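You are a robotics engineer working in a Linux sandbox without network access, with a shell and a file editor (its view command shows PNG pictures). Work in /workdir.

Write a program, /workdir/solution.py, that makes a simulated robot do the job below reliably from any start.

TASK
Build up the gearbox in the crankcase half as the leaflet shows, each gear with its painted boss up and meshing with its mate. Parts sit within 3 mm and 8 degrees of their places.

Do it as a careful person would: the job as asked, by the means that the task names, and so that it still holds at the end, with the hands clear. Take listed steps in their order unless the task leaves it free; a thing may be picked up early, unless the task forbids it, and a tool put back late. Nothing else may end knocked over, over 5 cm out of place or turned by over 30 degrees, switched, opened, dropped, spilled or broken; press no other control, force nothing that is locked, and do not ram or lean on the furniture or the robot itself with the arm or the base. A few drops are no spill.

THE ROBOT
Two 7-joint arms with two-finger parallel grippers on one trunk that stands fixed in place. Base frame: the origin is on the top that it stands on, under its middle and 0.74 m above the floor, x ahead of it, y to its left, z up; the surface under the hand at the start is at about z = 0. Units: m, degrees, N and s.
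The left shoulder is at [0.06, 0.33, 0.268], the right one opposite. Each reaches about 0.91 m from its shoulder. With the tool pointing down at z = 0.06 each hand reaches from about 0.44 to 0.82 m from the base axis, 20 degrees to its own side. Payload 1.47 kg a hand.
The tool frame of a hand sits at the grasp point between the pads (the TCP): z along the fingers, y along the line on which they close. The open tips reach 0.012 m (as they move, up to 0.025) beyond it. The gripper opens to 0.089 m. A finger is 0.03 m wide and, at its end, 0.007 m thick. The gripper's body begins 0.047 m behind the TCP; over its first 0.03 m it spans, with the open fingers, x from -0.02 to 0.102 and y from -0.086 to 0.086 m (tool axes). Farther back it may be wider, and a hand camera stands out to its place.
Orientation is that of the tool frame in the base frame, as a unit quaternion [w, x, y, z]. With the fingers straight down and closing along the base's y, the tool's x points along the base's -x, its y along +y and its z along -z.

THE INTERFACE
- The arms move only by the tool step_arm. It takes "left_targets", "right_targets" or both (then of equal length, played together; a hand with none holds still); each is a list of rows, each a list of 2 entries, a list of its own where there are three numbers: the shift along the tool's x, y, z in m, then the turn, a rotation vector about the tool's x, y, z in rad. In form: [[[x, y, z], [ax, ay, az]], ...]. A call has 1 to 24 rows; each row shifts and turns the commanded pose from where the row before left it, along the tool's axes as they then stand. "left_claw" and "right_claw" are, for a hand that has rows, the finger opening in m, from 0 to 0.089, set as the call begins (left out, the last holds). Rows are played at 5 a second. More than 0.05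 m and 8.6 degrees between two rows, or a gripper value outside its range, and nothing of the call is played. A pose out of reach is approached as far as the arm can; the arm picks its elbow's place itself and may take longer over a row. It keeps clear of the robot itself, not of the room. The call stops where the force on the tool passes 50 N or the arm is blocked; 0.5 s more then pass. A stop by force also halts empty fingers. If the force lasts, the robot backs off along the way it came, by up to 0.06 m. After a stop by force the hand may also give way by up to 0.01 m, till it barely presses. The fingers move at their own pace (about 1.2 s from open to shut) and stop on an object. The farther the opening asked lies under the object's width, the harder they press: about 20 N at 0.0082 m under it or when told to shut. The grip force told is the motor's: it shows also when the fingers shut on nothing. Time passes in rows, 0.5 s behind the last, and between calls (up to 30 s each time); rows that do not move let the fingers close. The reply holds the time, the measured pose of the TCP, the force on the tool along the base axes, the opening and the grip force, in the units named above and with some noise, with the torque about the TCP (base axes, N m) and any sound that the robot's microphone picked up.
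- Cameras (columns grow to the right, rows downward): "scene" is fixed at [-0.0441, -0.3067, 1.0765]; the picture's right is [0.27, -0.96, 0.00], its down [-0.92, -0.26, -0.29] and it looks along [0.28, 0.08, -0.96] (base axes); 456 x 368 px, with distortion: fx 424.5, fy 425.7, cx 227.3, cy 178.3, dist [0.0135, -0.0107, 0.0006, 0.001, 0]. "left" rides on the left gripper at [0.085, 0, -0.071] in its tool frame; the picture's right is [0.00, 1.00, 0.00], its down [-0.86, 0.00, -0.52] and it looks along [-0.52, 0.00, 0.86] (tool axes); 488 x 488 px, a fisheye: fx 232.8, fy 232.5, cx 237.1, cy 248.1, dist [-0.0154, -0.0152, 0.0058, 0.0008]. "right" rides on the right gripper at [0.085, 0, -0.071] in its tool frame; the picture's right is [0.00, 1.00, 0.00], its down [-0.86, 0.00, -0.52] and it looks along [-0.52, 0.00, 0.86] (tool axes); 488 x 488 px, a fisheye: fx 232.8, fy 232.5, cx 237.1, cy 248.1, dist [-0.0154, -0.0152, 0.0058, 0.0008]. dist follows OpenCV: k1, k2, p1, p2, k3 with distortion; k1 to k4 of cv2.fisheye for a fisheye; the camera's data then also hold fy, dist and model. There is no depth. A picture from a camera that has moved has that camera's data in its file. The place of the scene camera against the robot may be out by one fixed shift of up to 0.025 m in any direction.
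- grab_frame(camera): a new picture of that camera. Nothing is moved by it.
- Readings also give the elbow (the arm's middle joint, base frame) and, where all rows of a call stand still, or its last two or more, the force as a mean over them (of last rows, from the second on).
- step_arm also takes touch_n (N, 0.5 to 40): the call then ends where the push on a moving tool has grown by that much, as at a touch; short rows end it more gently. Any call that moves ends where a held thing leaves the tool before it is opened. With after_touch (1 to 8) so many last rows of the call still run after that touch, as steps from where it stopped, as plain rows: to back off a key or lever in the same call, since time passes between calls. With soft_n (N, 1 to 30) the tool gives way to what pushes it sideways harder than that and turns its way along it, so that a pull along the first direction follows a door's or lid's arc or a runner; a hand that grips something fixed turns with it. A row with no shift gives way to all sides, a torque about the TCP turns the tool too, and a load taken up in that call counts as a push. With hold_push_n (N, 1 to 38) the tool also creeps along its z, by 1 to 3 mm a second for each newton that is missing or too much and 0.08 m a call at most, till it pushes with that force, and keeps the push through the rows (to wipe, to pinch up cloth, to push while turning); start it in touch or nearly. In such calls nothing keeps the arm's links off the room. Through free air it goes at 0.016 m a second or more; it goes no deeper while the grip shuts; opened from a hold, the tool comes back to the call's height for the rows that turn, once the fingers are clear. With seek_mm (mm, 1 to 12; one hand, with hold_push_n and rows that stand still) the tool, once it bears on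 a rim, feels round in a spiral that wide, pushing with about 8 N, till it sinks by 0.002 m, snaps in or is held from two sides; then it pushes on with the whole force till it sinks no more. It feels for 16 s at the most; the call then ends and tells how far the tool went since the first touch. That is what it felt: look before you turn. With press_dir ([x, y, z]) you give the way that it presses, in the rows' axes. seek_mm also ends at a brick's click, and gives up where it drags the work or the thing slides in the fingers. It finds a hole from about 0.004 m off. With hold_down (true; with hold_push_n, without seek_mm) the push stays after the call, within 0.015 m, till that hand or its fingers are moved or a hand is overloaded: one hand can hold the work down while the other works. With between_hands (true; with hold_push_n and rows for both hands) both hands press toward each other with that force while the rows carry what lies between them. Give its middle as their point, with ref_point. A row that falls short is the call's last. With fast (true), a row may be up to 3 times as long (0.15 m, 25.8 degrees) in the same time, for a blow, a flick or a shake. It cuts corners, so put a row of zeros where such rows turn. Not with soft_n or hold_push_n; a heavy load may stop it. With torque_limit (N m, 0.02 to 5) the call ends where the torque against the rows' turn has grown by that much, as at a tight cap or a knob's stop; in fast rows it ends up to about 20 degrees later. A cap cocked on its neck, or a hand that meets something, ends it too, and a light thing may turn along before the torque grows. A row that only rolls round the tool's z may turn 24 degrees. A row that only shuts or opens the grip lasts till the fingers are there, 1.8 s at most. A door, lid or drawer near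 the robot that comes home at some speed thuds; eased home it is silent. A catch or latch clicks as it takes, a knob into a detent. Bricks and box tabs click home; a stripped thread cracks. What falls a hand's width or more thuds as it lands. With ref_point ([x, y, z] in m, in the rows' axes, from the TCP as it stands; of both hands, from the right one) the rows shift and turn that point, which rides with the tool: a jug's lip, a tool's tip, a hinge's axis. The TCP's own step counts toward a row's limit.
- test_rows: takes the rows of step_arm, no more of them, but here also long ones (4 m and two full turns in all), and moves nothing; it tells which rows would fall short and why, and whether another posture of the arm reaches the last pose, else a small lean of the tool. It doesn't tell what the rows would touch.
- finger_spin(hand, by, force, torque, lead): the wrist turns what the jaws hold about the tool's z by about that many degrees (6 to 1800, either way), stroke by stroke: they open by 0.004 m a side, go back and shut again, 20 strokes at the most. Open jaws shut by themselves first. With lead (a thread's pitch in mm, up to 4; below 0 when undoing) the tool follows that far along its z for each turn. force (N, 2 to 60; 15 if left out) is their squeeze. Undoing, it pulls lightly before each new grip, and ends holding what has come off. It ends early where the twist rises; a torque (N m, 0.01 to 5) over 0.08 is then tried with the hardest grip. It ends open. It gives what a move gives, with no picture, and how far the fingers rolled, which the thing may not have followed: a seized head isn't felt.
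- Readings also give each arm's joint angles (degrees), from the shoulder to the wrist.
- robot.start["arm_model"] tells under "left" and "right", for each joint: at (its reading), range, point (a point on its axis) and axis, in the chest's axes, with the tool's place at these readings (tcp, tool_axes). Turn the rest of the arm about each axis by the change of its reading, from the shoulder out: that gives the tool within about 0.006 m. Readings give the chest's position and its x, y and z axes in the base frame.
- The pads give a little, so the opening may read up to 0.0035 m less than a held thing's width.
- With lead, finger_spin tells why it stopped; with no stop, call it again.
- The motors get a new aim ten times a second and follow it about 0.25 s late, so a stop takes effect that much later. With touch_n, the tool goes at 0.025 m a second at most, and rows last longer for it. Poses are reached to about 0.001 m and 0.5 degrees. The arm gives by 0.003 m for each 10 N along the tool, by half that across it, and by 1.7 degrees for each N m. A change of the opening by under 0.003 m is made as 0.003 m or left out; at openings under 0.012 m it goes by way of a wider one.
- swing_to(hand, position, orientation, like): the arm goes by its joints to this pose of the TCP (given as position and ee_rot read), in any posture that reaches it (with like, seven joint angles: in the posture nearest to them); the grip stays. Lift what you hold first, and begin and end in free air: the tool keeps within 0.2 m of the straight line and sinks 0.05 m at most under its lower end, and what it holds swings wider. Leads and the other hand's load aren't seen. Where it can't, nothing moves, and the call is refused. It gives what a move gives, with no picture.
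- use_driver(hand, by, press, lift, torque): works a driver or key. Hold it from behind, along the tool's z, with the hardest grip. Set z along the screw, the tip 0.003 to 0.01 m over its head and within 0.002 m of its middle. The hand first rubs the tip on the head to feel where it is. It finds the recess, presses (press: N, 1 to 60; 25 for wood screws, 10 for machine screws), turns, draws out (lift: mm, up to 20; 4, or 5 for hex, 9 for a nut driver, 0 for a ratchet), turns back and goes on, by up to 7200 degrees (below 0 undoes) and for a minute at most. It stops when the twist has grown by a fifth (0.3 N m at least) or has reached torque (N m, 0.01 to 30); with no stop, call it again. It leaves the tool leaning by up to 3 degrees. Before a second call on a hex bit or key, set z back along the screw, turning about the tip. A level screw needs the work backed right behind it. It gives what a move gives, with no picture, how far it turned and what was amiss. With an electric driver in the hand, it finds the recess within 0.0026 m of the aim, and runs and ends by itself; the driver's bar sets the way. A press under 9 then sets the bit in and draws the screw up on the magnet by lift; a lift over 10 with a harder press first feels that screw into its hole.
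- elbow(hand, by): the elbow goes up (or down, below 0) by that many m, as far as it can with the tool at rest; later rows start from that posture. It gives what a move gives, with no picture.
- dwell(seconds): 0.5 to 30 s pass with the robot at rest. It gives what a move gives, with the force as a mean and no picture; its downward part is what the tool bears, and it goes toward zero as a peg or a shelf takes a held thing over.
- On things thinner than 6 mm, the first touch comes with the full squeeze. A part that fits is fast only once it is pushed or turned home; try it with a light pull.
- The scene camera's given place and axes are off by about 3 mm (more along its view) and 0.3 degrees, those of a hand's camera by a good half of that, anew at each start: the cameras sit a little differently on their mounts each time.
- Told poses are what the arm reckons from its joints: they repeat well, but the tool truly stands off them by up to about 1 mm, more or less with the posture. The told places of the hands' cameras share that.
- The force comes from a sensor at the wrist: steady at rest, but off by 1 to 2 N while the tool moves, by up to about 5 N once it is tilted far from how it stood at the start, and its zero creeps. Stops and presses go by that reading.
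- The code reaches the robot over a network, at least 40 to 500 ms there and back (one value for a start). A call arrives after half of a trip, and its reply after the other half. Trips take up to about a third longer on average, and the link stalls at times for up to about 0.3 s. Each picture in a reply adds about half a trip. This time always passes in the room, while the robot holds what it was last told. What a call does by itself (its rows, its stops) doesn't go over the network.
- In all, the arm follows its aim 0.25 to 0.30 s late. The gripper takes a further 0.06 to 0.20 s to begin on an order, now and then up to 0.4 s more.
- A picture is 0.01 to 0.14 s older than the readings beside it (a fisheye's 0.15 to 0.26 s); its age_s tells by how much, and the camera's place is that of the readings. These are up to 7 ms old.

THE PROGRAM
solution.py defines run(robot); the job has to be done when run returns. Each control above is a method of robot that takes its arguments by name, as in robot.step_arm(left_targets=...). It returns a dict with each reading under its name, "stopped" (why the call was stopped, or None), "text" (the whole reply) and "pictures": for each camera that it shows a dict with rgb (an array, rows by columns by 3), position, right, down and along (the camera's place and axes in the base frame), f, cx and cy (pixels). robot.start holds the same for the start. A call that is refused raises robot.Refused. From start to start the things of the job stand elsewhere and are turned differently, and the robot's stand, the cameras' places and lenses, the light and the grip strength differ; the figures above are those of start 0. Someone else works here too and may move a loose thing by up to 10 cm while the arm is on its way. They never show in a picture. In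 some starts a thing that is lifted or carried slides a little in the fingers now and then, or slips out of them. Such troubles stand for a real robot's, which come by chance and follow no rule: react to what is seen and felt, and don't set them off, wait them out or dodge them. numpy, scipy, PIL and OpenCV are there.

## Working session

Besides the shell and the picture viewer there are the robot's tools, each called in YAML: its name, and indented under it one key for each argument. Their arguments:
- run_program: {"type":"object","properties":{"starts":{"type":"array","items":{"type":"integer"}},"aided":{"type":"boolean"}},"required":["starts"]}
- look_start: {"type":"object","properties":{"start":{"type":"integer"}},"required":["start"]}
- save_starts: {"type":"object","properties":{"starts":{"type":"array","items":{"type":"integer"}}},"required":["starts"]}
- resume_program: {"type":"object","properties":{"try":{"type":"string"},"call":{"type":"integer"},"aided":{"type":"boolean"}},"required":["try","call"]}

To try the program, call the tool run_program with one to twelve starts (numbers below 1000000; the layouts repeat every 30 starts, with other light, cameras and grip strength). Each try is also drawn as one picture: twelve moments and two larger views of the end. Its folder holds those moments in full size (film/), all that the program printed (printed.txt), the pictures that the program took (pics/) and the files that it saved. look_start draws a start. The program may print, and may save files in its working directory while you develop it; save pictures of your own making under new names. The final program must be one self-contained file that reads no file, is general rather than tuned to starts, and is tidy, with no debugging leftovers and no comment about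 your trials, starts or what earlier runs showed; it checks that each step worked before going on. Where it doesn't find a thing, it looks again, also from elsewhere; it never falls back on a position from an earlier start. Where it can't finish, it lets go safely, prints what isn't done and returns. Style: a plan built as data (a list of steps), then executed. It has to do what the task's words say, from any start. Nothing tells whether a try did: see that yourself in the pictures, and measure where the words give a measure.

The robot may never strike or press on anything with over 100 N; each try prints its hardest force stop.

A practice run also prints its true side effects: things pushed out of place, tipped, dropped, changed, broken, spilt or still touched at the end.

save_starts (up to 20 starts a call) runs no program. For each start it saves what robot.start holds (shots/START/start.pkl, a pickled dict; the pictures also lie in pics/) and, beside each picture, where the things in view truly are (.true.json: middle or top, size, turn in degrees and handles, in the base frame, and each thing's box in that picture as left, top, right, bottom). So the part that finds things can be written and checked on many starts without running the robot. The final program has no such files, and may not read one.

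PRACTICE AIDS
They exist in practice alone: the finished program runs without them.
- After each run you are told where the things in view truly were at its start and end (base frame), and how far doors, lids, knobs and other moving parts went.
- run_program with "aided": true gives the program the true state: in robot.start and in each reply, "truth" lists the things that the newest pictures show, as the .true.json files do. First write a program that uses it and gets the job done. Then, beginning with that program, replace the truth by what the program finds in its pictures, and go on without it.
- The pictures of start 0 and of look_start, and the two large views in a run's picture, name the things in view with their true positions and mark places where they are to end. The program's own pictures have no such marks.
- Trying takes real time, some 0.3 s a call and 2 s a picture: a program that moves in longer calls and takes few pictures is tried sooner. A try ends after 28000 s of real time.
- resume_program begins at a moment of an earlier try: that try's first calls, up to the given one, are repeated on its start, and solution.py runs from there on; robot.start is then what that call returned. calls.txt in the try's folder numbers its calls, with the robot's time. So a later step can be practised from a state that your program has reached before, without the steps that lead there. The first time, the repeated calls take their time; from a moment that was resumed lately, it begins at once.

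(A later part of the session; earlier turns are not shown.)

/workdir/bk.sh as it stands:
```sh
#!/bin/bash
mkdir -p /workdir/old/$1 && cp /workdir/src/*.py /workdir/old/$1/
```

View /workdir/v/a.png

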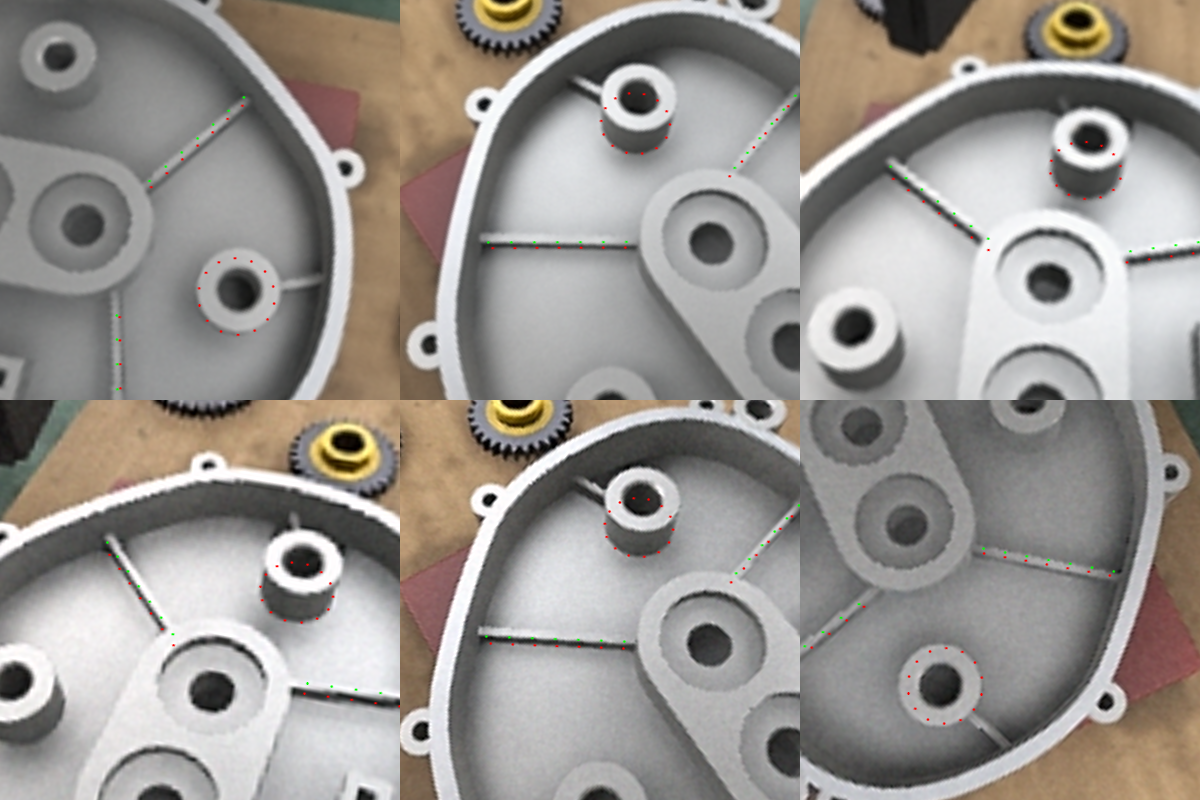

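```bash
cd /workdir && ./bk.sh draft4; ls; wc -l src/*.py; cat build.sh; cat src/00_head.py src/05_hand.py
```

```text
__pycache__
_a.py
ba.py
ba1.py
bk.sh
build.sh
cal.pkl
cam.py
d3.py
dev_collect.py
devlib.py
dv.py
find.pkl
loc.pkl
mont.py
old
pics
rp.py
runs
shots
solution.py
src
start0
t24.pkl
t_c.py
t_case.py
t_col.py
t_conf.py
t_dim.py
t_find.py
t_find_show.py
t_fix.py
t_fix2.py
t_fix3.py
t_h.py
t_held.py
t_lay.py
t_loc.py
t_ov.py
t_plan.py
t_rank.py
t_terms.py
truth.py
v
x_phys.py
x_phys2.py
x_phys3.py
x_phys4.py
x_trace.py
  131 src/00_head.py
   42 src/05_hand.py
   87 src/10_view.py
   85 src/20_fit.py
  105 src/25_case.py
  133 src/30_shapes.py
  101 src/32_room.py
  116 src/34_sight.py
  218 src/35_find.py
  136 src/40_arm.py
  186 src/50_grips.py
   61 src/60_plan.py
  211 src/70_bench.py
  304 src/80_job.py
 1916 total
#!/bin/bash
cd /workdir
if [ $# -gt 0 ]; then cat src/*.py "$@" > solution.py; else cat src/*.py | grep -v '^ *TRACE(' > solution.py; fi
python -m py_compile solution.py
"""Builds up the gearbox in the crankcase half, step by step as the leaflet shows.

Lengths are in mm and angles in degrees; places are in the robot's base frame unless said otherwise.
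"""
import copy
import itertools
from collections import Counter
from dataclasses import dataclass, field, replace
from functools import cache, cached_property, partial

import cv2
import numpy as np
from scipy import ndimage
from scipy.spatial.transform import Rotation

EAST, NORTH, UP = np.eye(3)


class Setback(Exception):
    """A step went wrong in a way that another attempt may mend."""


# ---------------------------------------------------------------- geometry

def vec(*values):
    return np.array(values, float)


def norm(v):
    return np.sqrt(np.einsum("...i,...i", v, v))


def unit(v):
    return v / (norm(v)[..., None] + 1e-12)


def wrap(angle):
    return (angle + 180) % 360 - 180


def azimuth(v):
    return np.degrees(np.arctan2(v[1], v[0]))


def heading(angle):
    return np.stack([np.cos(np.radians(angle)), np.sin(np.radians(angle)), 0 * angle], -1)


def between(a, b):
    return np.degrees(np.arccos(np.clip(a @ b, -1, 1)))


def turn(axis, angle=1.0):
    """The rotation about an axis by an angle, which the axis' length multiplies."""
    return Rotation.from_rotvec(np.radians(angle) * axis).as_matrix()


def turn_of(rotation):
    return Rotation.from_matrix(rotation).as_rotvec(degrees=True)


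def swing(a, b):
    """The least rotation that takes one direction into another."""
    across = np.cross(a, b)
    if norm(across) < 1e-9:
        across = np.cross(a, EAST if abs(a[0]) < 0.9 else NORTH)
    return turn(unit(across), between(a, b))


def box_distance(points, low, high):
    beyond = np.maximum(low - points, points - high)
    return norm(np.maximum(beyond, 0)) + np.minimum(beyond.max(-1), 0)


def outline_distance(points, outline):
    """How far points lie outside an outline that runs clockwise, seen from above."""
    flat, sides = points[..., None, :2] - outline, np.roll(outline, -1, 0) - outline
    share = np.clip((flat * sides).sum(-1) / (sides ** 2).sum(-1), 0, 1)
    across = flat - share[..., None] * sides
    nearest = norm(across).argmin(-1)[..., None]
    outward = across[..., 1] * sides[:, 0] - across[..., 0] * sides[:, 1]
    return np.take_along_axis(norm(across) * np.sign(outward), nearest, -1)[..., 0]


def corners_of(low, high):
    return np.array(list(itertools.product(*zip(low, high))))


@dataclass(eq=False)
class Pose:
    """A frame: its origin and its axes as columns."""
    at: np.ndarray
    axes: np.ndarray = field(default_factory=lambda: np.eye(3))

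    @property
    def axis(self):
        return self.axes[:, 2]

    def __call__(self, points):
        return points @ self.axes.T + self.at

    def __mul__(self, other):
        return Pose(self(other.at), self.axes @ other.axes)

    def local(self, points):
        return (points - self.at) @ self.axes

    def inverse(self):
        return Pose(-self.at @ self.axes, self.axes.T)

    def shifted(self, by):
        return Pose(self.at + by, self.axes)

    def turned(self, rotation, about):
        return Pose(about + rotation @ (self.at - about), rotation @ self.axes)

    def along(self, height):
        return self.at + height * self.axis


def upright_tool(at, camera_side):
    """The tool pointing down, with its camera standing out toward an azimuth."""
    return Pose(np.asarray(at, float), turn(UP, camera_side) @ np.diag([1.0, -1.0, -1.0]))


def lean_and_side(axes):
    """Splits a tool's orientation into its lean (a rotation vector) and its camera's azimuth."""
    lean = swing(-UP, axes[:, 2])
    return turn_of(lean), azimuth(lean.T @ axes[:, 0])




# ---------------------------------------------------------------- the gripper's shape

WIDE_OPEN = 89.0
CAMERA_BOXES = 2
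WRIST = 247.0
WRIST_BOX = vec(-45, -45, -WRIST - 50), vec(45, 45, -230)


def tip_reach(opening):
    """How far the finger tips stand beyond the TCP: they swing on links."""
    return np.sqrt(55 ** 2 - (opening / 2 - 9) ** 2) - 29.7


def hand_boxes(opening):
    """The gripper as boxes in the tool's frame: the fingers first, the camera and its bracket last."""
    half, tip = opening / 2, tip_reach(opening)
    finger = [((-15, half, tip - 12), (15, half + 7.5, tip)),
              ((-15, half, tip - 45), (15, half + 13, tip - 12)),
              ((-9, half + 3, tip - 68), (9, half + 35, tip - 42)),
              ((-9, 20, -100), (9, max(64, half + 43), tip - 60))]
    boxes = [box for (x0, y0, z0), (x1, y1, z1) in finger
             for box in (((x0, y0, z0), (x1, y1, z1)), ((x0, -y1, z0), (x1, -y0, z1)))]
    boxes += [((-21, -52, -80), (30, 52, -47)),
              ((-40, -52, -230), (40, 52, -80)),
              ((-60, -15, -127), (-30, 15, -78)),
              ((35, -12, -125), (90, 12, -90)),
              ((70, -14, -104), (108, 14, -62))]
    return np.array(boxes, float)


@cache
def hand_points(opening):
    """Points all over the gripper and the wrist, closer together on the fingers."""
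    points = []
    for low, high in [*hand_boxes(opening), WRIST_BOX]:
        pitch = 5 if high[2] > -30 else 10 if high[2] > -200 else 30
        lines = [np.linspace(a, b, int(np.ceil((b - a) / pitch)) + 1) for a, b in zip(low, high)]
        grid = np.stack(np.meshgrid(*lines), -1).reshape(-1, 3)
        points.append(grid[box_distance(grid, low, high) > -0.1])
    return np.concatenate(points)
```

```bash
cd /workdir && cat src/40_arm.py src/50_grips.py
```

```text
# ---------------------------------------------------------------- arms

STILL = [[0, 0, 0], [0, 0, 0]]
EASY_POSTURE = [-40, -25, 0, 135, 0, 55, 0]


def straight(start, goal, stride=40.0):
    """Poses along a straight line."""
    rotation = turn_of(goal.axes @ start.axes.T)
    count = int(np.ceil(max(norm(goal.at - start.at) / stride, norm(rotation) / 8, 1)))
    return [Pose(start.at + t * (goal.at - start.at), turn(rotation, t) @ start.axes)
            for t in np.arange(1, count + 1) / count]


def at_height(pose, height):
    return pose.shifted((height - pose.at[2]) * UP)


class Arm:
    """One arm with its gripper and its camera. While it holds a part, it knows of that carry."""

    def __init__(self, robot, side):
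        self.robot, self.side = robot, side
        self.sign = 1 if side == "left" else -1
        self.reading = robot.start
        self.shoulder = 1000 * (np.array(robot.start["chest position"]) + robot.start["arm_model"][side]["point"][0])
        self.rest = upright_tool(self.shoulder + (230, self.sign * 200, 62), self.sign * 40)
        self.mount, self.white = np.zeros(9), np.ones(3)
        self.carry = None

    def read(self, name):
        return np.array(self.reading[f"{self.side}_{name}"], float)

    @property
    def tool(self):
        w, x, y, z = self.read("ee_rot")
        return Pose(1000 * self.read("position"), Rotation.from_quat([x, y, z, w]).as_matrix())

    @property
    def gap(self):
        return 1000 * float(self.read("finger_gap"))

    def pinches(self, width):
        return self.read("finger_force") > 5 and abs(self.gap - width) < 2.5

    def wrist(self, tool):
        """Where the wrist stands from the shoulder, seen from above."""
        return (tool.along(-WRIST) - self.shoulder) * (1, 1, 0)

    def twist(self, tool):
        """How far the camera stands from the side that faces away from the shoulder: about the last joint's angle."""
        return wrap(lean_and_side(tool.axes)[1] - azimuth(self.wrist(tool)))

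    def strain(self, tool):
        """A cost for a pose that grows toward the ends of the arm's reach."""
        reach, lean = norm(self.wrist(tool)), between(tool.axis, -UP)
        if not 172 < reach < 705 or lean > 93:
            return np.inf
        return (self.twist(tool) / 130) ** 4 + (lean / 60) ** 2 + ((reach - 430) / 240) ** 6

    def sweep(self, start, goal, twist=None):
        """Poses at one height that take the wrist round the shoulder, and keep the last joint in its range."""
        (lean, side), (goal_lean, _) = lean_and_side(start.axes), lean_and_side(goal.axes)
        near, far = self.wrist(start), self.wrist(goal)
        pan, tilt = wrap(azimuth(far) - azimuth(near)), norm(goal_lean - lean)
        roll = self.twist(goal) - (self.twist(start) if twist is None else twist) + pan
        far = turn(UP, -pan) @ far
        length = np.hypot(norm(far - near), np.radians(pan) * max(norm(near), norm(far))) + np.radians(tilt) * WRIST
        count = int(np.ceil(max(length / 42, (abs(roll) + tilt) / 8, 1)))
        poses = []
        for t in np.arange(1, count + 1) / count:
            axes = turn(lean + t * (goal_lean - lean)) @ upright_tool(near, side + t * roll).axes
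            wrist = self.shoulder + turn(UP, t * pan) @ (near + t * (far - near))
            poses.append(at_height(Pose(wrist + WRIST * axes[:, 2], axes), goal.at[2]))
        return poses

    def sweep_on(self, start, goal):
        """A sweep that begins with the last joint as it now stands."""
        twist, joint = self.twist(start), self.sign * self.read("joint angles")[6]
        return self.sweep(start, goal, twist + 360 * round((joint - twist) / 360))

    def rows(self, poses):
        steps = [a.inverse() * b for a, b in zip([self.tool] + poses, poses)]
        return [[(step.at / 1000).tolist(), np.radians(turn_of(step.axes)).tolist()] for step in steps]

    def reaches(self, poses):
        try:
            reply = self.robot.test_rows(**{f"{self.side}_targets": self.rows(poses)})
        except self.robot.Refused:
            return False
        return f"{self.side} hand would fall short" not in reply

    def order(self, control, **arguments):
        """Works one of the robot's controls, and tells why it was stopped, if it was."""
        try:
            self.reading = control(**arguments)
        except self.robot.Refused as refusal:
            raise Setback(f"the {self.side} arm refused: {refusal}") from refusal
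        return self.reading["stopped"]

    def play(self, rows, opening=None, **options):
        if opening is not None:
            options[f"{self.side}_claw"] = float(np.clip(opening, 0, WIDE_OPEN)) / 1000
        for first in range(0, len(rows), 24):
            if stopped := self.order(self.robot.step_arm, **{f"{self.side}_targets": rows[first:first + 24]}, **options):
                return stopped
        return None

    def move(self, goal, stride=40.0, **options):
        return self.play(self.rows(straight(self.tool, goal, stride)), **options)

    def set_fingers(self, opening):
        self.play([STILL] * 3, opening)

    def press(self, force, poses=(), **options):
        """Pushes straight down, standing still or going through some poses."""
        rows = self.rows(list(poses)) or [STILL] * 6
        return self.play(rows, hold_push_n=force, press_dir=(-UP @ self.tool.axes).tolist(), **options)

    def raise_elbow(self):
        """Lifts the elbow if it has sagged to one side, which would drive the shoulder's joints to their ends."""
        if abs(self.read("joint angles")[2]) > 30 and between(self.tool.axis, -UP) < 35:
            self.order(self.robot.elbow, hand=self.side, by=0.3)

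    def unwind(self):
        """Goes by the joints to the rest pose, in an easy posture."""
        self.move(at_height(self.tool, 380))
        x, y, z, w = Rotation.from_matrix(self.rest.axes).as_quat().tolist()
        self.order(self.robot.swing_to, hand=self.side, position=(at_height(self.rest, 380).at / 1000).tolist(),
                   orientation=[w, x, y, z], like=EASY_POSTURE)

    def look(self):
        picture = self.robot.grab_frame(camera=self.side)["pictures"][self.side]
        return View(picture, self.tool, self.gap).mounted(self.mount, self.white)


# ---------------------------------------------------------------- grips and carries

PLAY = 9.0
AWKWARD, TOO_AWKWARD = 12, 30


@dataclass(frozen=True)
class Grip:
    """A way to pinch a part across a width, with a cost that is the higher the weaker it is.

    The tool is tilted from the part's axis, about the line on which the fingers close, and then rolled. The fingers'
    lower corner lies at a height over the part's foot, and so far short of its axis. From there they may sink on by
    feel. They are asked to close by the squeeze more than the part lets them.
    """
    width: float
    height: float
    tilt: float = 0
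    short: float = 15
    cost: float = 0
    sink: float = 0
    roll: float = 0
    squeeze: float = PLAY

    @property
    def hold(self):
        """The tool's pose in the part's frame."""
        axes = turn(NORTH, self.tilt) @ np.diag([1.0, -1.0, -1.0])
        at = vec(self.short, 0, self.height) - axes @ vec(15, 0, tip_reach(self.width))
        return Pose(np.zeros(3), turn(UP, 90)) * Pose(at, axes @ turn(UP, self.roll))


SHAFT_GRIPS = [Grip(14.6, 64), Grip(14.6, 74, cost=0.5), Grip(14.6, 85, cost=1.5), Grip(14.6, 66, 22, 12, 1),
               Grip(14.6, 64, 45, 10, 1.5), Grip(14.6, 48, 45, 14.7, 2), Grip(14.6, 43, 90, -6, 1.5),
               Grip(14.6, 70, 90, -6, 2)]
GRIPS = {
    BEARING: [Grip(34.4, 3.5), Grip(34.4, 3.5, 0, 7, 1), Grip(34.4, 3, 15, 5, 1.5), Grip(34.4, 2.6, 30, 2, 2.5),
              Grip(34.4, 2.4, 45, 0, 3.5), Grip(34.4, 6.8, cost=4), Grip(34.4, -18, 90, -8, 4)],
    MAIN_SHAFT: SHAFT_GRIPS,
    LAY_SHAFT: SHAFT_GRIPS,
    WASHER: [Grip(26.8, -5.5), Grip(26.8, -3.5, cost=2), Grip(26.8, -5, 0, 6, 1.5), Grip(26.8, -5, 20, 5, 1.5),
             Grip(26.8, -2, 30, 0, 3, squeeze=3), Grip(26.8, 0.9, 45, 0.9, 3.5, 3, squeeze=2),
             Grip(26.8, 0.9, 32, 1, 4, 3, squeeze=2)],
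    DRUM: [Grip(34.2, 48), Grip(34.2, 58, cost=0.5), Grip(34.2, 68, cost=1.5), Grip(34.2, 50, 22, 13, 1),
           Grip(34.2, 43, 45, 7, 1.5), Grip(34.2, 42, 60, 1, 2), Grip(34.2, 25, 90, -12, 1.5),
           Grip(34.2, 48, 90, -12, 2), Grip(34.2, 34, 90, -6, 4)],
    SPINDLE: [Grip(13.8, 54), Grip(13.8, 64, cost=0.5), Grip(13.8, 73, cost=1.5), Grip(13.8, 55, 22, 12, 1),
              Grip(13.8, 54, 45, 10, 1.5), Grip(13.8, 54, 60, 4, 2), Grip(13.8, 54, 90, -10, 2),
              Grip(27.6, 19, 90, -10, 1.5), Grip(27.6, 19, 90, -5, 4), Grip(13.8, 52, 90, -4.5, 4.5)],
    DOWEL: [Grip(10, 9.8), Grip(10, 12, cost=1.5), Grip(10, 9.8, 0, 6, 1), Grip(10, 9.5, 30, 1, 3),
            Grip(10, 12.5, 90, -4.1, 2, 1.5)],
    STRAINER: [Grip(44, 18), Grip(44, 25, cost=1), Grip(44, 19, 25, 3, 2), Grip(44, 20, 90, -1.6, 2, 2),
               Grip(34, 2, 90, -1.6, 2, 2, roll=90)],
}


def gear_grips(shape):
    """By the boss, right down on the face if that is wide enough for the open fingers; or by the teeth."""
    height, sink = (9.3, 1.2) if shape.radius > 18.5 else (9.8, 0)
    across = 2 * shape.radius
    return [Grip(24.4, height, sink=sink), Grip(24.4, height, 0, 6, 1.5, sink), Grip(24.4, height, 20, 2, 3),
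            Grip(across, 11, 180, -15, 2), Grip(across, 7.5, 180, -15, 2.5), Grip(across, -22, 90, -8, 3)]


def grips_of(shape):
    grips = GRIPS.get(shape) or gear_grips(shape)
    grips = grips + [replace(grip, roll=grip.roll + 180) for grip in grips if grip.tilt % 180 or abs(grip.short) != 15]
    return sorted(grips, key=lambda grip: grip.cost)


def best_tool(arm, shape, hold, width, pose, solids, bound):
    """The least awkward way round a part in which the tool can hold it, and its cost, if that is under a bound."""
    pose = Pose(pose.at, shape.facing(pose.axes, vec(0.001, 0, 1)))
    tools = [pose * hold.turned(turn(UP, spin), np.zeros(3)) for spin in range(0, 360, 10 if shape.round else 180)]
    costs = np.array([arm.strain(tool) for tool in tools])
    points = hand_points(width + PLAY)
    for ways in [(0, 0)], [(0, 0), (25, 0), (60, 0), (0, 22), (0, 45)]:
        tools, costs = [tool for tool, cost in zip(tools, costs) if cost < bound], costs[costs < bound]
        if not tools:
            return None, np.inf
        passed = [tool.shifted(up * UP - back * tool.axis) for tool in tools for up, back in ways]
        gaps = gaps_along(solids, points, passed).reshape(len(tools), len(ways), -1).min(1)
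        totals = costs + crowding(gaps)
        costs[totals > totals.min() + 2] = np.inf
    return tools[totals.argmin()], totals.min()


def moved_with(tool, before, after, whole=False):
    """The tool's pose when a part goes from one pose to another; its spin counts only if the whole pose does."""
    rotation = after.axes @ before.axes.T if whole else swing(before.axis, after.axis)
    return tool.turned(rotation, before.at).shifted(after.at - before.at)


@dataclass(eq=False)
class Carry:
    """How a part gets from a source to a target: by which arm, in which grip, and the tool's two poses.

    Once the part is gripped, held is its pose in the tool's frame.
    """
    cost: float
    part: Part
    arm: Arm
    grip: Grip
    source: Pose
    pick: Pose
    target: Pose
    place: Pose
    held: Pose = None

    def in_reach(self):
        ends = [self.arm.tool, self.pick.shifted(-40 * self.pick.axis), self.place]
        tops = [at_height(end, max(240, *(end.at[2] for end in ends))) for end in ends]
        out, back = self.arm.sweep_on(*tops[:2]), self.arm.sweep(*tops[1:])
        return self.arm.reaches([tops[0], *out[::-len(out) // 8][::-1], self.pick, tops[1],
                                 *back[::-len(back) // 8][::-1], self.place])

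    @property
    def pose(self):
        return self.arm.tool * self.held

    @property
    def pinch(self):
        """The middle of where the pads bear on the part, in the tool's frame."""
        points = self.held(self.part.shape.skin)
        beyond = box_distance(points[:, ::2], vec(-15, -15), vec(15, tip_reach(self.grip.width))) - abs(points[:, 1])
        return points[np.argsort(beyond)[:12]].mean(0) * (1, 0, 1)

    def grasp(self, pose):
        """Notes that the fingers have shut on the part, which squares it up between them."""
        shape = self.part.shape
        self.held = self.arm.tool.inverse() * pose
        across = self.held.axes @ (self.source.axes.T @ self.pick.axes[:, 1])
        if shape.round:
            across = unit(NORTH - self.held.axis * self.held.axis[1])
        self.held = self.held.turned(swing(across, NORTH), self.pinch)
        self.held = self.held.shifted(-self.held.along(shape.height / 2)[1] * NORTH)
        self.arm.carry = self

    def placing(self, target):
        """The tool's pose, near the planned one, that brings the part as it lies in the fingers to a target."""
        return moved_with(self.place, self.place * self.held, target)

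    def divert(self, targets, solids):
        """Aims at the easiest of some targets for the part as it lies in the fingers. Tells whether there is one."""
        ways = [(*best_tool(self.arm, self.part.shape, self.held.inverse(), self.grip.width, target, solids, TOO_AWKWARD),
                 target) for target in targets]
        place, cost, target = min(ways, key=lambda way: way[1])
        if cost < TOO_AWKWARD:
            self.target, self.place = target, place
        return cost < TOO_AWKWARD

    def mishap(self, reason, blame=1.0):
        """A setback that counts against this grip."""
        self.part.mishaps[self.arm, self.grip] += blame
        return Setback(reason)

    def check(self):
        if not self.arm.pinches(self.grip.width):
            self.part.lose(self.arm.tool.at)
            self.arm.carry = None
            self.arm.set_fingers(max(self.arm.gap, self.grip.width) + PLAY)
            raise self.mishap("it slipped out of the fingers", 0.2)


def carries(part, targets, arms, solids, bound, slack=4):
    """The ways to carry a part to one of some targets that cost less than a bound and not much more than the best."""
    shape, found = part.shape, []
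    sources = [part.pose] + [part.pose * Pose(shape.height * UP, turn(EAST, 180))] * bool(shape.reversible)
    for grip, arm, source in itertools.product(grips_of(shape), arms, sources):
        bound = min([bound] + [carry.cost + slack for carry in found])
        spent = grip.cost + 2 * part.mishaps[arm, grip]
        pick, cost = best_tool(arm, shape, grip.hold, grip.width, source, solids, bound - spent)
        spent += cost
        for target in targets if spent < bound else ():
            place, cost = best_tool(arm, shape, grip.hold, grip.width, target, solids, bound - spent)
            if spent + cost < bound:
                found.append(Carry(spent + cost, part, arm, grip, source, pick, target, place))
    return sorted(found, key=lambda carry: carry.cost)


def pinned(part, others):
    """Whether one of some other parts lies over a part, so that it would be lifted along."""
    solids, skin = [other.solid for other in others], part.shape.skin
    skin = skin[gaps_to(solids, part.pose(skin)[:, None]).min(1) > 1.5]
    return gaps_along(solids, skin, [part.pose.shifted(rise * UP) for rise in range(4, 100, 4)]).min() < -1
```

```bash
cd /workdir && cat src/60_plan.py src/70_bench.py
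```

```text
# ---------------------------------------------------------------- the plan

@dataclass(frozen=True, eq=False)
class Step:
    """One part to fit: where its foot ends in the case's frame, and the height at which it enters its seat.

    Some parts go over a shaft. Each is pushed home with a force, in N: in the fingers, or by tamping it afterwards.
    """
    page: int
    name: str
    shape: Shape
    seat: np.ndarray
    foot: float
    mouth: float
    push: float
    shaft: Shape = None
    tamped: bool = False

    def home(self, case):
        return case * Pose(vec(*self.seat[:2], self.foot), turn(UP, 90))

    def handed_in(self, case):
        """Where the fingers let go of the part."""
        return at_height(self.home(case), self.mouth if self.tamped else self.foot)


SHAFT_TOP = 141
PLAN = [
    Step(2, "main shaft's bearing", BEARING, MAIN_SEAT, 50, 56, 18, tamped=True),
    Step(2, "lay shaft's bearing", BEARING, LAY_SEAT, 50, 56, 18, tamped=True),
    Step(3, "main shaft", MAIN_SHAFT, MAIN_SEAT, 38, 61, 8),
    Step(3, "lay shaft", LAY_SHAFT, LAY_SEAT, 38, 61, 8),
    Step(4, "white lay gear", gear(34, GREY), LAY_SEAT, 63, SHAFT_TOP, 4, LAY_SHAFT),
    Step(5, "red main gear", gear(17, RED), MAIN_SEAT, 79, SHAFT_TOP, 4, MAIN_SHAFT),
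    Step(5, "red lay gear", gear(31, RED), LAY_SEAT, 79, SHAFT_TOP, 4, LAY_SHAFT),
    Step(6, "yellow main gear", gear(20, YELLOW), MAIN_SEAT, 95, SHAFT_TOP, 4, MAIN_SHAFT),
    Step(6, "yellow lay gear", gear(28, YELLOW), LAY_SEAT, 95, SHAFT_TOP, 4, LAY_SHAFT),
    Step(7, "blue main gear", gear(26, BLUE), MAIN_SEAT, 111, SHAFT_TOP, 4, MAIN_SHAFT),
    Step(7, "blue lay gear", gear(22, BLUE), LAY_SEAT, 111, SHAFT_TOP, 4, LAY_SHAFT),
    Step(8, "main shaft's thrust washer", WASHER, MAIN_SEAT, 127, SHAFT_TOP, 2, MAIN_SHAFT),
    Step(8, "lay shaft's thrust washer", WASHER, LAY_SEAT, 127, SHAFT_TOP, 2, LAY_SHAFT),
    Step(9, "shift drum", DRUM, DRUM_BOSS, 38, 56, 8),
    Step(9, "kick start spindle", SPINDLE, KICK_BOSS, 38, 56, 8),
    Step(10, "far dowel", DOWEL, FAR_LUG, 50, 58, 7),
    Step(10, "near dowel", DOWEL, NEAR_LUG, 50, 58, 7),
    Step(10, "oil strainer", STRAINER, SLOT, 36, 50, 7),
]

# Where the board's holders can take a part's foot, in the case's frame.
BERTHS = [(shape, vec(x, y, z)) for shape, x, ys, z in [
    (MAIN_SHAFT, 92, (188, 238), 13), (LAY_SHAFT, 92, (188, 238), 13), (WASHER, -71, (193, 253), 20),
    (STRAINER, -126, (-227,), 12), (DOWEL, -126, (-302, -352), 12)] for y in ys]

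# Where each hand looks from, in the case's frame: the TCP and its camera's side. The first three show the case.
SURVEY = {"left": [(-20, -10, 190, -100), (-20, -10, 150, -10), (-20, -10, 190, 70), (-140, 130, 220, 20),
                   (-60, 300, 220, -100), (60, 200, 220, -90), (75, 300, 220, 0), (20, 320, 220, 90)],
          "right": [(-20, -30, 190, 100), (-20, -30, 150, 10), (-20, -30, 190, -70), (-140, -150, 220, 0),
                    (-50, -280, 220, 100), (60, -290, 220, 0), (0, -310, 220, -90)]}
WORK_AREA = vec(-330, -480, 0), vec(290, 480, 124)


# ---------------------------------------------------------------- the bench: what is known of it, and moving over it

TALLEST_LOOSE = 120
LOOK_HEIGHT = 215
MOST_SLIDE = 25
SEATED = 0.44


class Bench:
    """The room and the parts as far as they are known, and the arms that move among them."""

    def __init__(self, robot):
        self.robot = robot
        self.arms = [Arm(robot, side) for side in ("left", "right")]
        self.parts = [Part(step.shape) for step in PLAN]
        self.body = robot_solids([arm.shoulder for arm in self.arms])
        self.room = self.body
        self.case = None
        self.doubted = set()

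    def solids(self, *but):
        hands = [hand_solid(arm.tool, arm.gap) for arm in self.arms if arm.carry and arm.carry.part not in but]
        return self.room + hands + [part.solid for part in self.parts if part.pose and part not in but]

    def loose(self, shape=None):
        return [part for part in self.parts if part.pose and not part.seated and shape in (None, part.shape)]

    def route(self, arm, goal):
        """Poses that lead up, across as low as is safe, and down to a goal, with room for a load to have slid."""
        start, carry, points = arm.tool, arm.carry, hand_points(round(arm.gap + PLAY))
        if carry:
            load = carry.held(carry.part.shape.halo)
            points = np.concatenate([points, load, load - 15 * UP @ start.axes])
        solids = [solid for solid in self.solids(carry and carry.part) if solid not in self.body]
        floor = TALLEST_LOOSE + 12 if norm((goal.at - start.at)[:2]) > 45 else 0
        for top in max(start.at[2], goal.at[2]) + np.arange(0, 300, 15):
            ends = at_height(start, top), at_height(goal, top)
            across = [ends[0]] + arm.sweep_on(*ends)
            passed = [pose for a, b in zip(across, across[1:]) for pose in straight(a, b, 20)]
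            if (min(pose(points)[:, 2].min() for pose in passed) > floor
                    and gaps_along(solids, points, passed, 14).min() >= 14):
                break
        return straight(start, ends[0]) + across[1:] + straight(ends[1], goal)

    def make_way(self, arm):
        """Gets an arm ready to move, and the other one out of its way unless it holds something."""
        for other in self.arms:
            if other is not arm and not other.carry and norm(other.tool.at - other.rest.at) > 30:
                other.play(other.rows(self.route(other, other.rest)))
        arm.raise_elbow()

    def can_reach(self, carry):
        self.make_way(carry.arm)
        return carry.in_reach()

    def travel(self, arm, goal, opening=None):
        """Brings a hand to rest at a pose in free air."""
        self.make_way(arm)
        for attempt in range(3):
            if attempt == 2:
                arm.unwind()
            stopped = arm.play(arm.rows(self.route(arm, goal)) + [STILL] * 2, opening)
            if arm.carry:
                arm.carry.check()
            if stopped:
                raise Setback(f"the {arm.side} arm was stopped: {stopped}")
            if norm(arm.tool.at - goal.at) < 6 and norm(turn_of(arm.tool.axes.T @ goal.axes)) < 4:
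                return
        raise Setback(f"the {arm.side} arm fell short")

    def stand(self, arm, at, side):
        """The nearest pose to an upright one that the arm takes with ease, clear of all things."""
        out = (at - arm.shoulder) * (1, 1, 0)
        at = at + unit(out) * (np.clip(norm(out), 215, 660) - norm(out))
        tool = upright_tool(at, azimuth(out) + np.clip(wrap(side - azimuth(out)), -150, 150))
        while gaps_along(self.solids(), hand_points(round(arm.gap)), [tool], 22).min() < 22:
            tool = tool.shifted(0.03 * (self.case.at - tool.at) * (1, 1, 0) + 6 * UP)
        return tool

    def view_from(self, arm, at, side):
        self.travel(arm, self.stand(arm, at, side))
        return arm.look()

    def survey(self):
        """Finds the case, calibrates the hands' cameras on it, and finds the parts."""
        views = [View(self.robot.start["pictures"][arm.side], arm.tool, arm.gap) for arm in self.arms]
        for side in (120, 60, 0):
            self.case, score = spot_case(views)
            self.room = self.body + fixed_solids(self.case)
            tours = [self.tour(arm) for arm in self.arms if score > 0.5]
            if tours and all(tours):
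                break
            views = [self.view_from(arm, vec(300, arm.sign * 60, 330), -arm.sign * side) for arm in self.arms]
        else:
            raise Setback("the crankcase is nowhere to be seen")
        views = sum(tours, [])
        hull = self.hull(views)
        self.room = self.body + fixed_solids(self.case)
        built = [solid for solid in self.room if not solid.plain]
        self.room += [large_thing(self.case, footprint) for footprint in hull.footprints()
                      if gaps_to(built, footprint.mean(0)[None, None] + 5 * UP).min() > 5]
        self.note_leads(self.locate(hull, views))

    def tour(self, arm):
        """A hand's views of the case and of its side of the bench; none if the case is not where it seemed."""
        views = [self.survey_view(arm, *stand) for stand in SURVEY[arm.side][:3]]
        arm.mount[6:8] = np.mean([view.tool(CAMERA_IN_TOOL) - view.told.at for view in views], 0)[:2]
        case, mount, agreement = fit_case(self.case, views, arm.mount, (2, 0.25), (8, 6, 5, 3, 2, 1.5, 1.5))
        TRACE("tour", arm.side, agreement, case.at)
        if agreement < 0.5:
            return []
        white = white_of(case, [view.mounted(mount) for view in views])
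        self.case, arm.mount, arm.white = case, mount, arm.white * white
        return ([view.mounted(mount, white) for view in views]
                + [self.survey_view(arm, *stand) for stand in SURVEY[arm.side][3:]])

    def survey_view(self, arm, x, y, z, side):
        return self.view_from(arm, self.case(vec(x, y, z)), side + azimuth(self.case.axes[:, 0]))

    def hull(self, views, around=None):
        corners = self.case(corners_of(*WORK_AREA))
        low, high = corners.min(0), corners.max(0)
        if around is not None:
            low[:2], high[:2] = around[:2] - 200, around[:2] + 200
        return Hull(views, low, high)

    def locate(self, hull, views):
        over_case = Solid(self.case, vec(-90, -140, 0), vec(105, 135, 200), lambda points: outline_distance(points, RIM))
        hull.leave_out([solid for solid in self.room if not solid.plain] + [over_case], 3)
        berths = [(shape, self.case * Pose(at, turn(UP, 90))) for shape, at in BERTHS]
        return locate(self.parts, hull, views, self.room, berths)

    def note_leads(self, doubtful):
        for part, (shape, spot) in itertools.product(self.parts, doubtful):
            if not part.pose and part.shape is shape and len(part.leads) < 2 and all(norm(spot - lead) > 80 for lead in part.leads):
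                part.leads.append(spot)

    def search_round(self, spot):
        """Looks at a spot from all round for the parts that are missing."""
        arm = min(self.arms, key=lambda arm: abs(norm((spot - arm.shoulder)[:2]) - 400))
        sides = azimuth(spot - arm.shoulder) + vec(-130, -45, 45, 130) + CHANCE.uniform(-15, 15)
        views = [self.view_from(arm, vec(*spot[:2], LOOK_HEIGHT) + 20 * heading(side), side) for side in sides]
        self.review(views, spot)
        self.locate(self.hull(views, spot), views)

    def search_all(self):
        """Looks all over the bench for the parts that are missing, from other places each time."""
        views = [self.survey_view(arm, *(stand + CHANCE.uniform(-1, 1, 4) * (40, 40, 0, 40) + (0, 0, 20, 0)))
                 for arm in self.arms for stand in SURVEY[arm.side][2:]]
        self.note_leads(self.locate(self.hull(views), views))

    def review(self, views, spot):
        """Tells whether the loose parts near a spot are where they were; those that are not count as lost."""
        gone = []
        for part in set(self.loose()) - self.doubted:
            if norm((part.middle - spot)[:2]) < 160:
                sights = sights_of(part.shape, part.pose, views, self.solids(part))
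                if any(sight.share > 0.6 for sight in sights):
                    _, score = jostle(sights, part.pose, (1.5, 1.5, 1, 1, 1, 1), 3)
                    TRACE("review", part, score)
                    if score < min(0.5, part.score - 0.15):
                        gone.append(part)
        for part in gone:
            part.lose(part.middle)
        self.doubted.update(gone)
        return not gone

    def case_in(self, view, arm):
        """The case's pose as a view from close by shows it, which takes in the arm's own error there."""
        case, _, agreement = fit_case(self.case, [view], arm.mount, (0.01, 0.001), (2, 1.5, 1.5))
        return case if agreement > 0.1 and norm(case.at - self.case.at) < 3 else self.case

    def look_at_seat(self, step, part):
        """How far over its seat the pictures put a part, and how well they bear that out; in doubt from three sides."""
        wanted, solids = Part(step.shape, step.home(self.case)), self.solids(part)
        arm = min(self.arms, key=lambda arm: norm(arm.tool.at - wanted.middle))
        above, skin = vec(*wanted.middle[:2], wanted.solid.high[2] + 60), wanted.pose(step.shape.skin[:60])
        sides = lean_and_side(arm.tool.axes)[1] + vec(0, 70, -70, 140, -140)
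        stands = [self.stand(arm, above + 25 * heading(side), side) for side in sides]
        stands.sort(key=lambda tool: meets(solids, skin, tool(CAMERA_IN_TOOL) - skin).mean()
                    + between(tool.axes[:, 0], arm.tool.axes[:, 0]) / 500)
        rises, marks, shares = np.arange(-3, MOST_SLIDE), [], []
        for tool in stands[:3]:
            self.travel(arm, tool)
            view = arm.look()
            home = step.home(self.case_in(view, arm))
            sight = Sight(step.shape, home, view, solids)
            poses = [home.shifted(vec(x, y, rise)) for rise in rises for x, y in itertools.product((-0.6, 0, 0.6), repeat=2)]
            marks.append(rate([sight], poses).reshape(len(rises), -1).max(1))
            shares.append(sight.share + 0.01)
            scores = np.average(marks, 0, shares)
            TRACE("seat", view, step, part, rises, marks[-1], sight.share)
            if scores.max() > SEATED + 0.06 and rises[scores.argmax()] < 4:
                break
        return rises[scores.argmax()], scores.max()

    def free_places(self, part, axes):
        """A few poses on the board, far from all else, in which a part can rest about in an attitude."""
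        x0, x1, y0, y1, top = WOODEN_BLOCKS[0]
        spots = self.case(np.stack(np.meshgrid(np.arange(x0 + 50, x1 - 49, 15), np.arange(y0 + 50, y1 - 49, 15),
                                               [top + 4.0]), -1).reshape(-1, 3))
        room = gaps_to([solid for solid in self.solids() if solid.high[2] > top + 1], spots[:, None], 70).min(1)
        merit = room - 0.1 * norm(spots - self.case.at) - 0.05 * norm(spots - part.middle)
        places = []
        for _ in range(3):
            spot = spots[merit.argmax()]
            merit[norm(spots - spot) < 120] = -np.inf
            places.append(rested(part.shape, Pose(spot - axes[:, 2] * (1, 1, 0) * part.shape.height / 2, axes), self.room, top))
        return places
```

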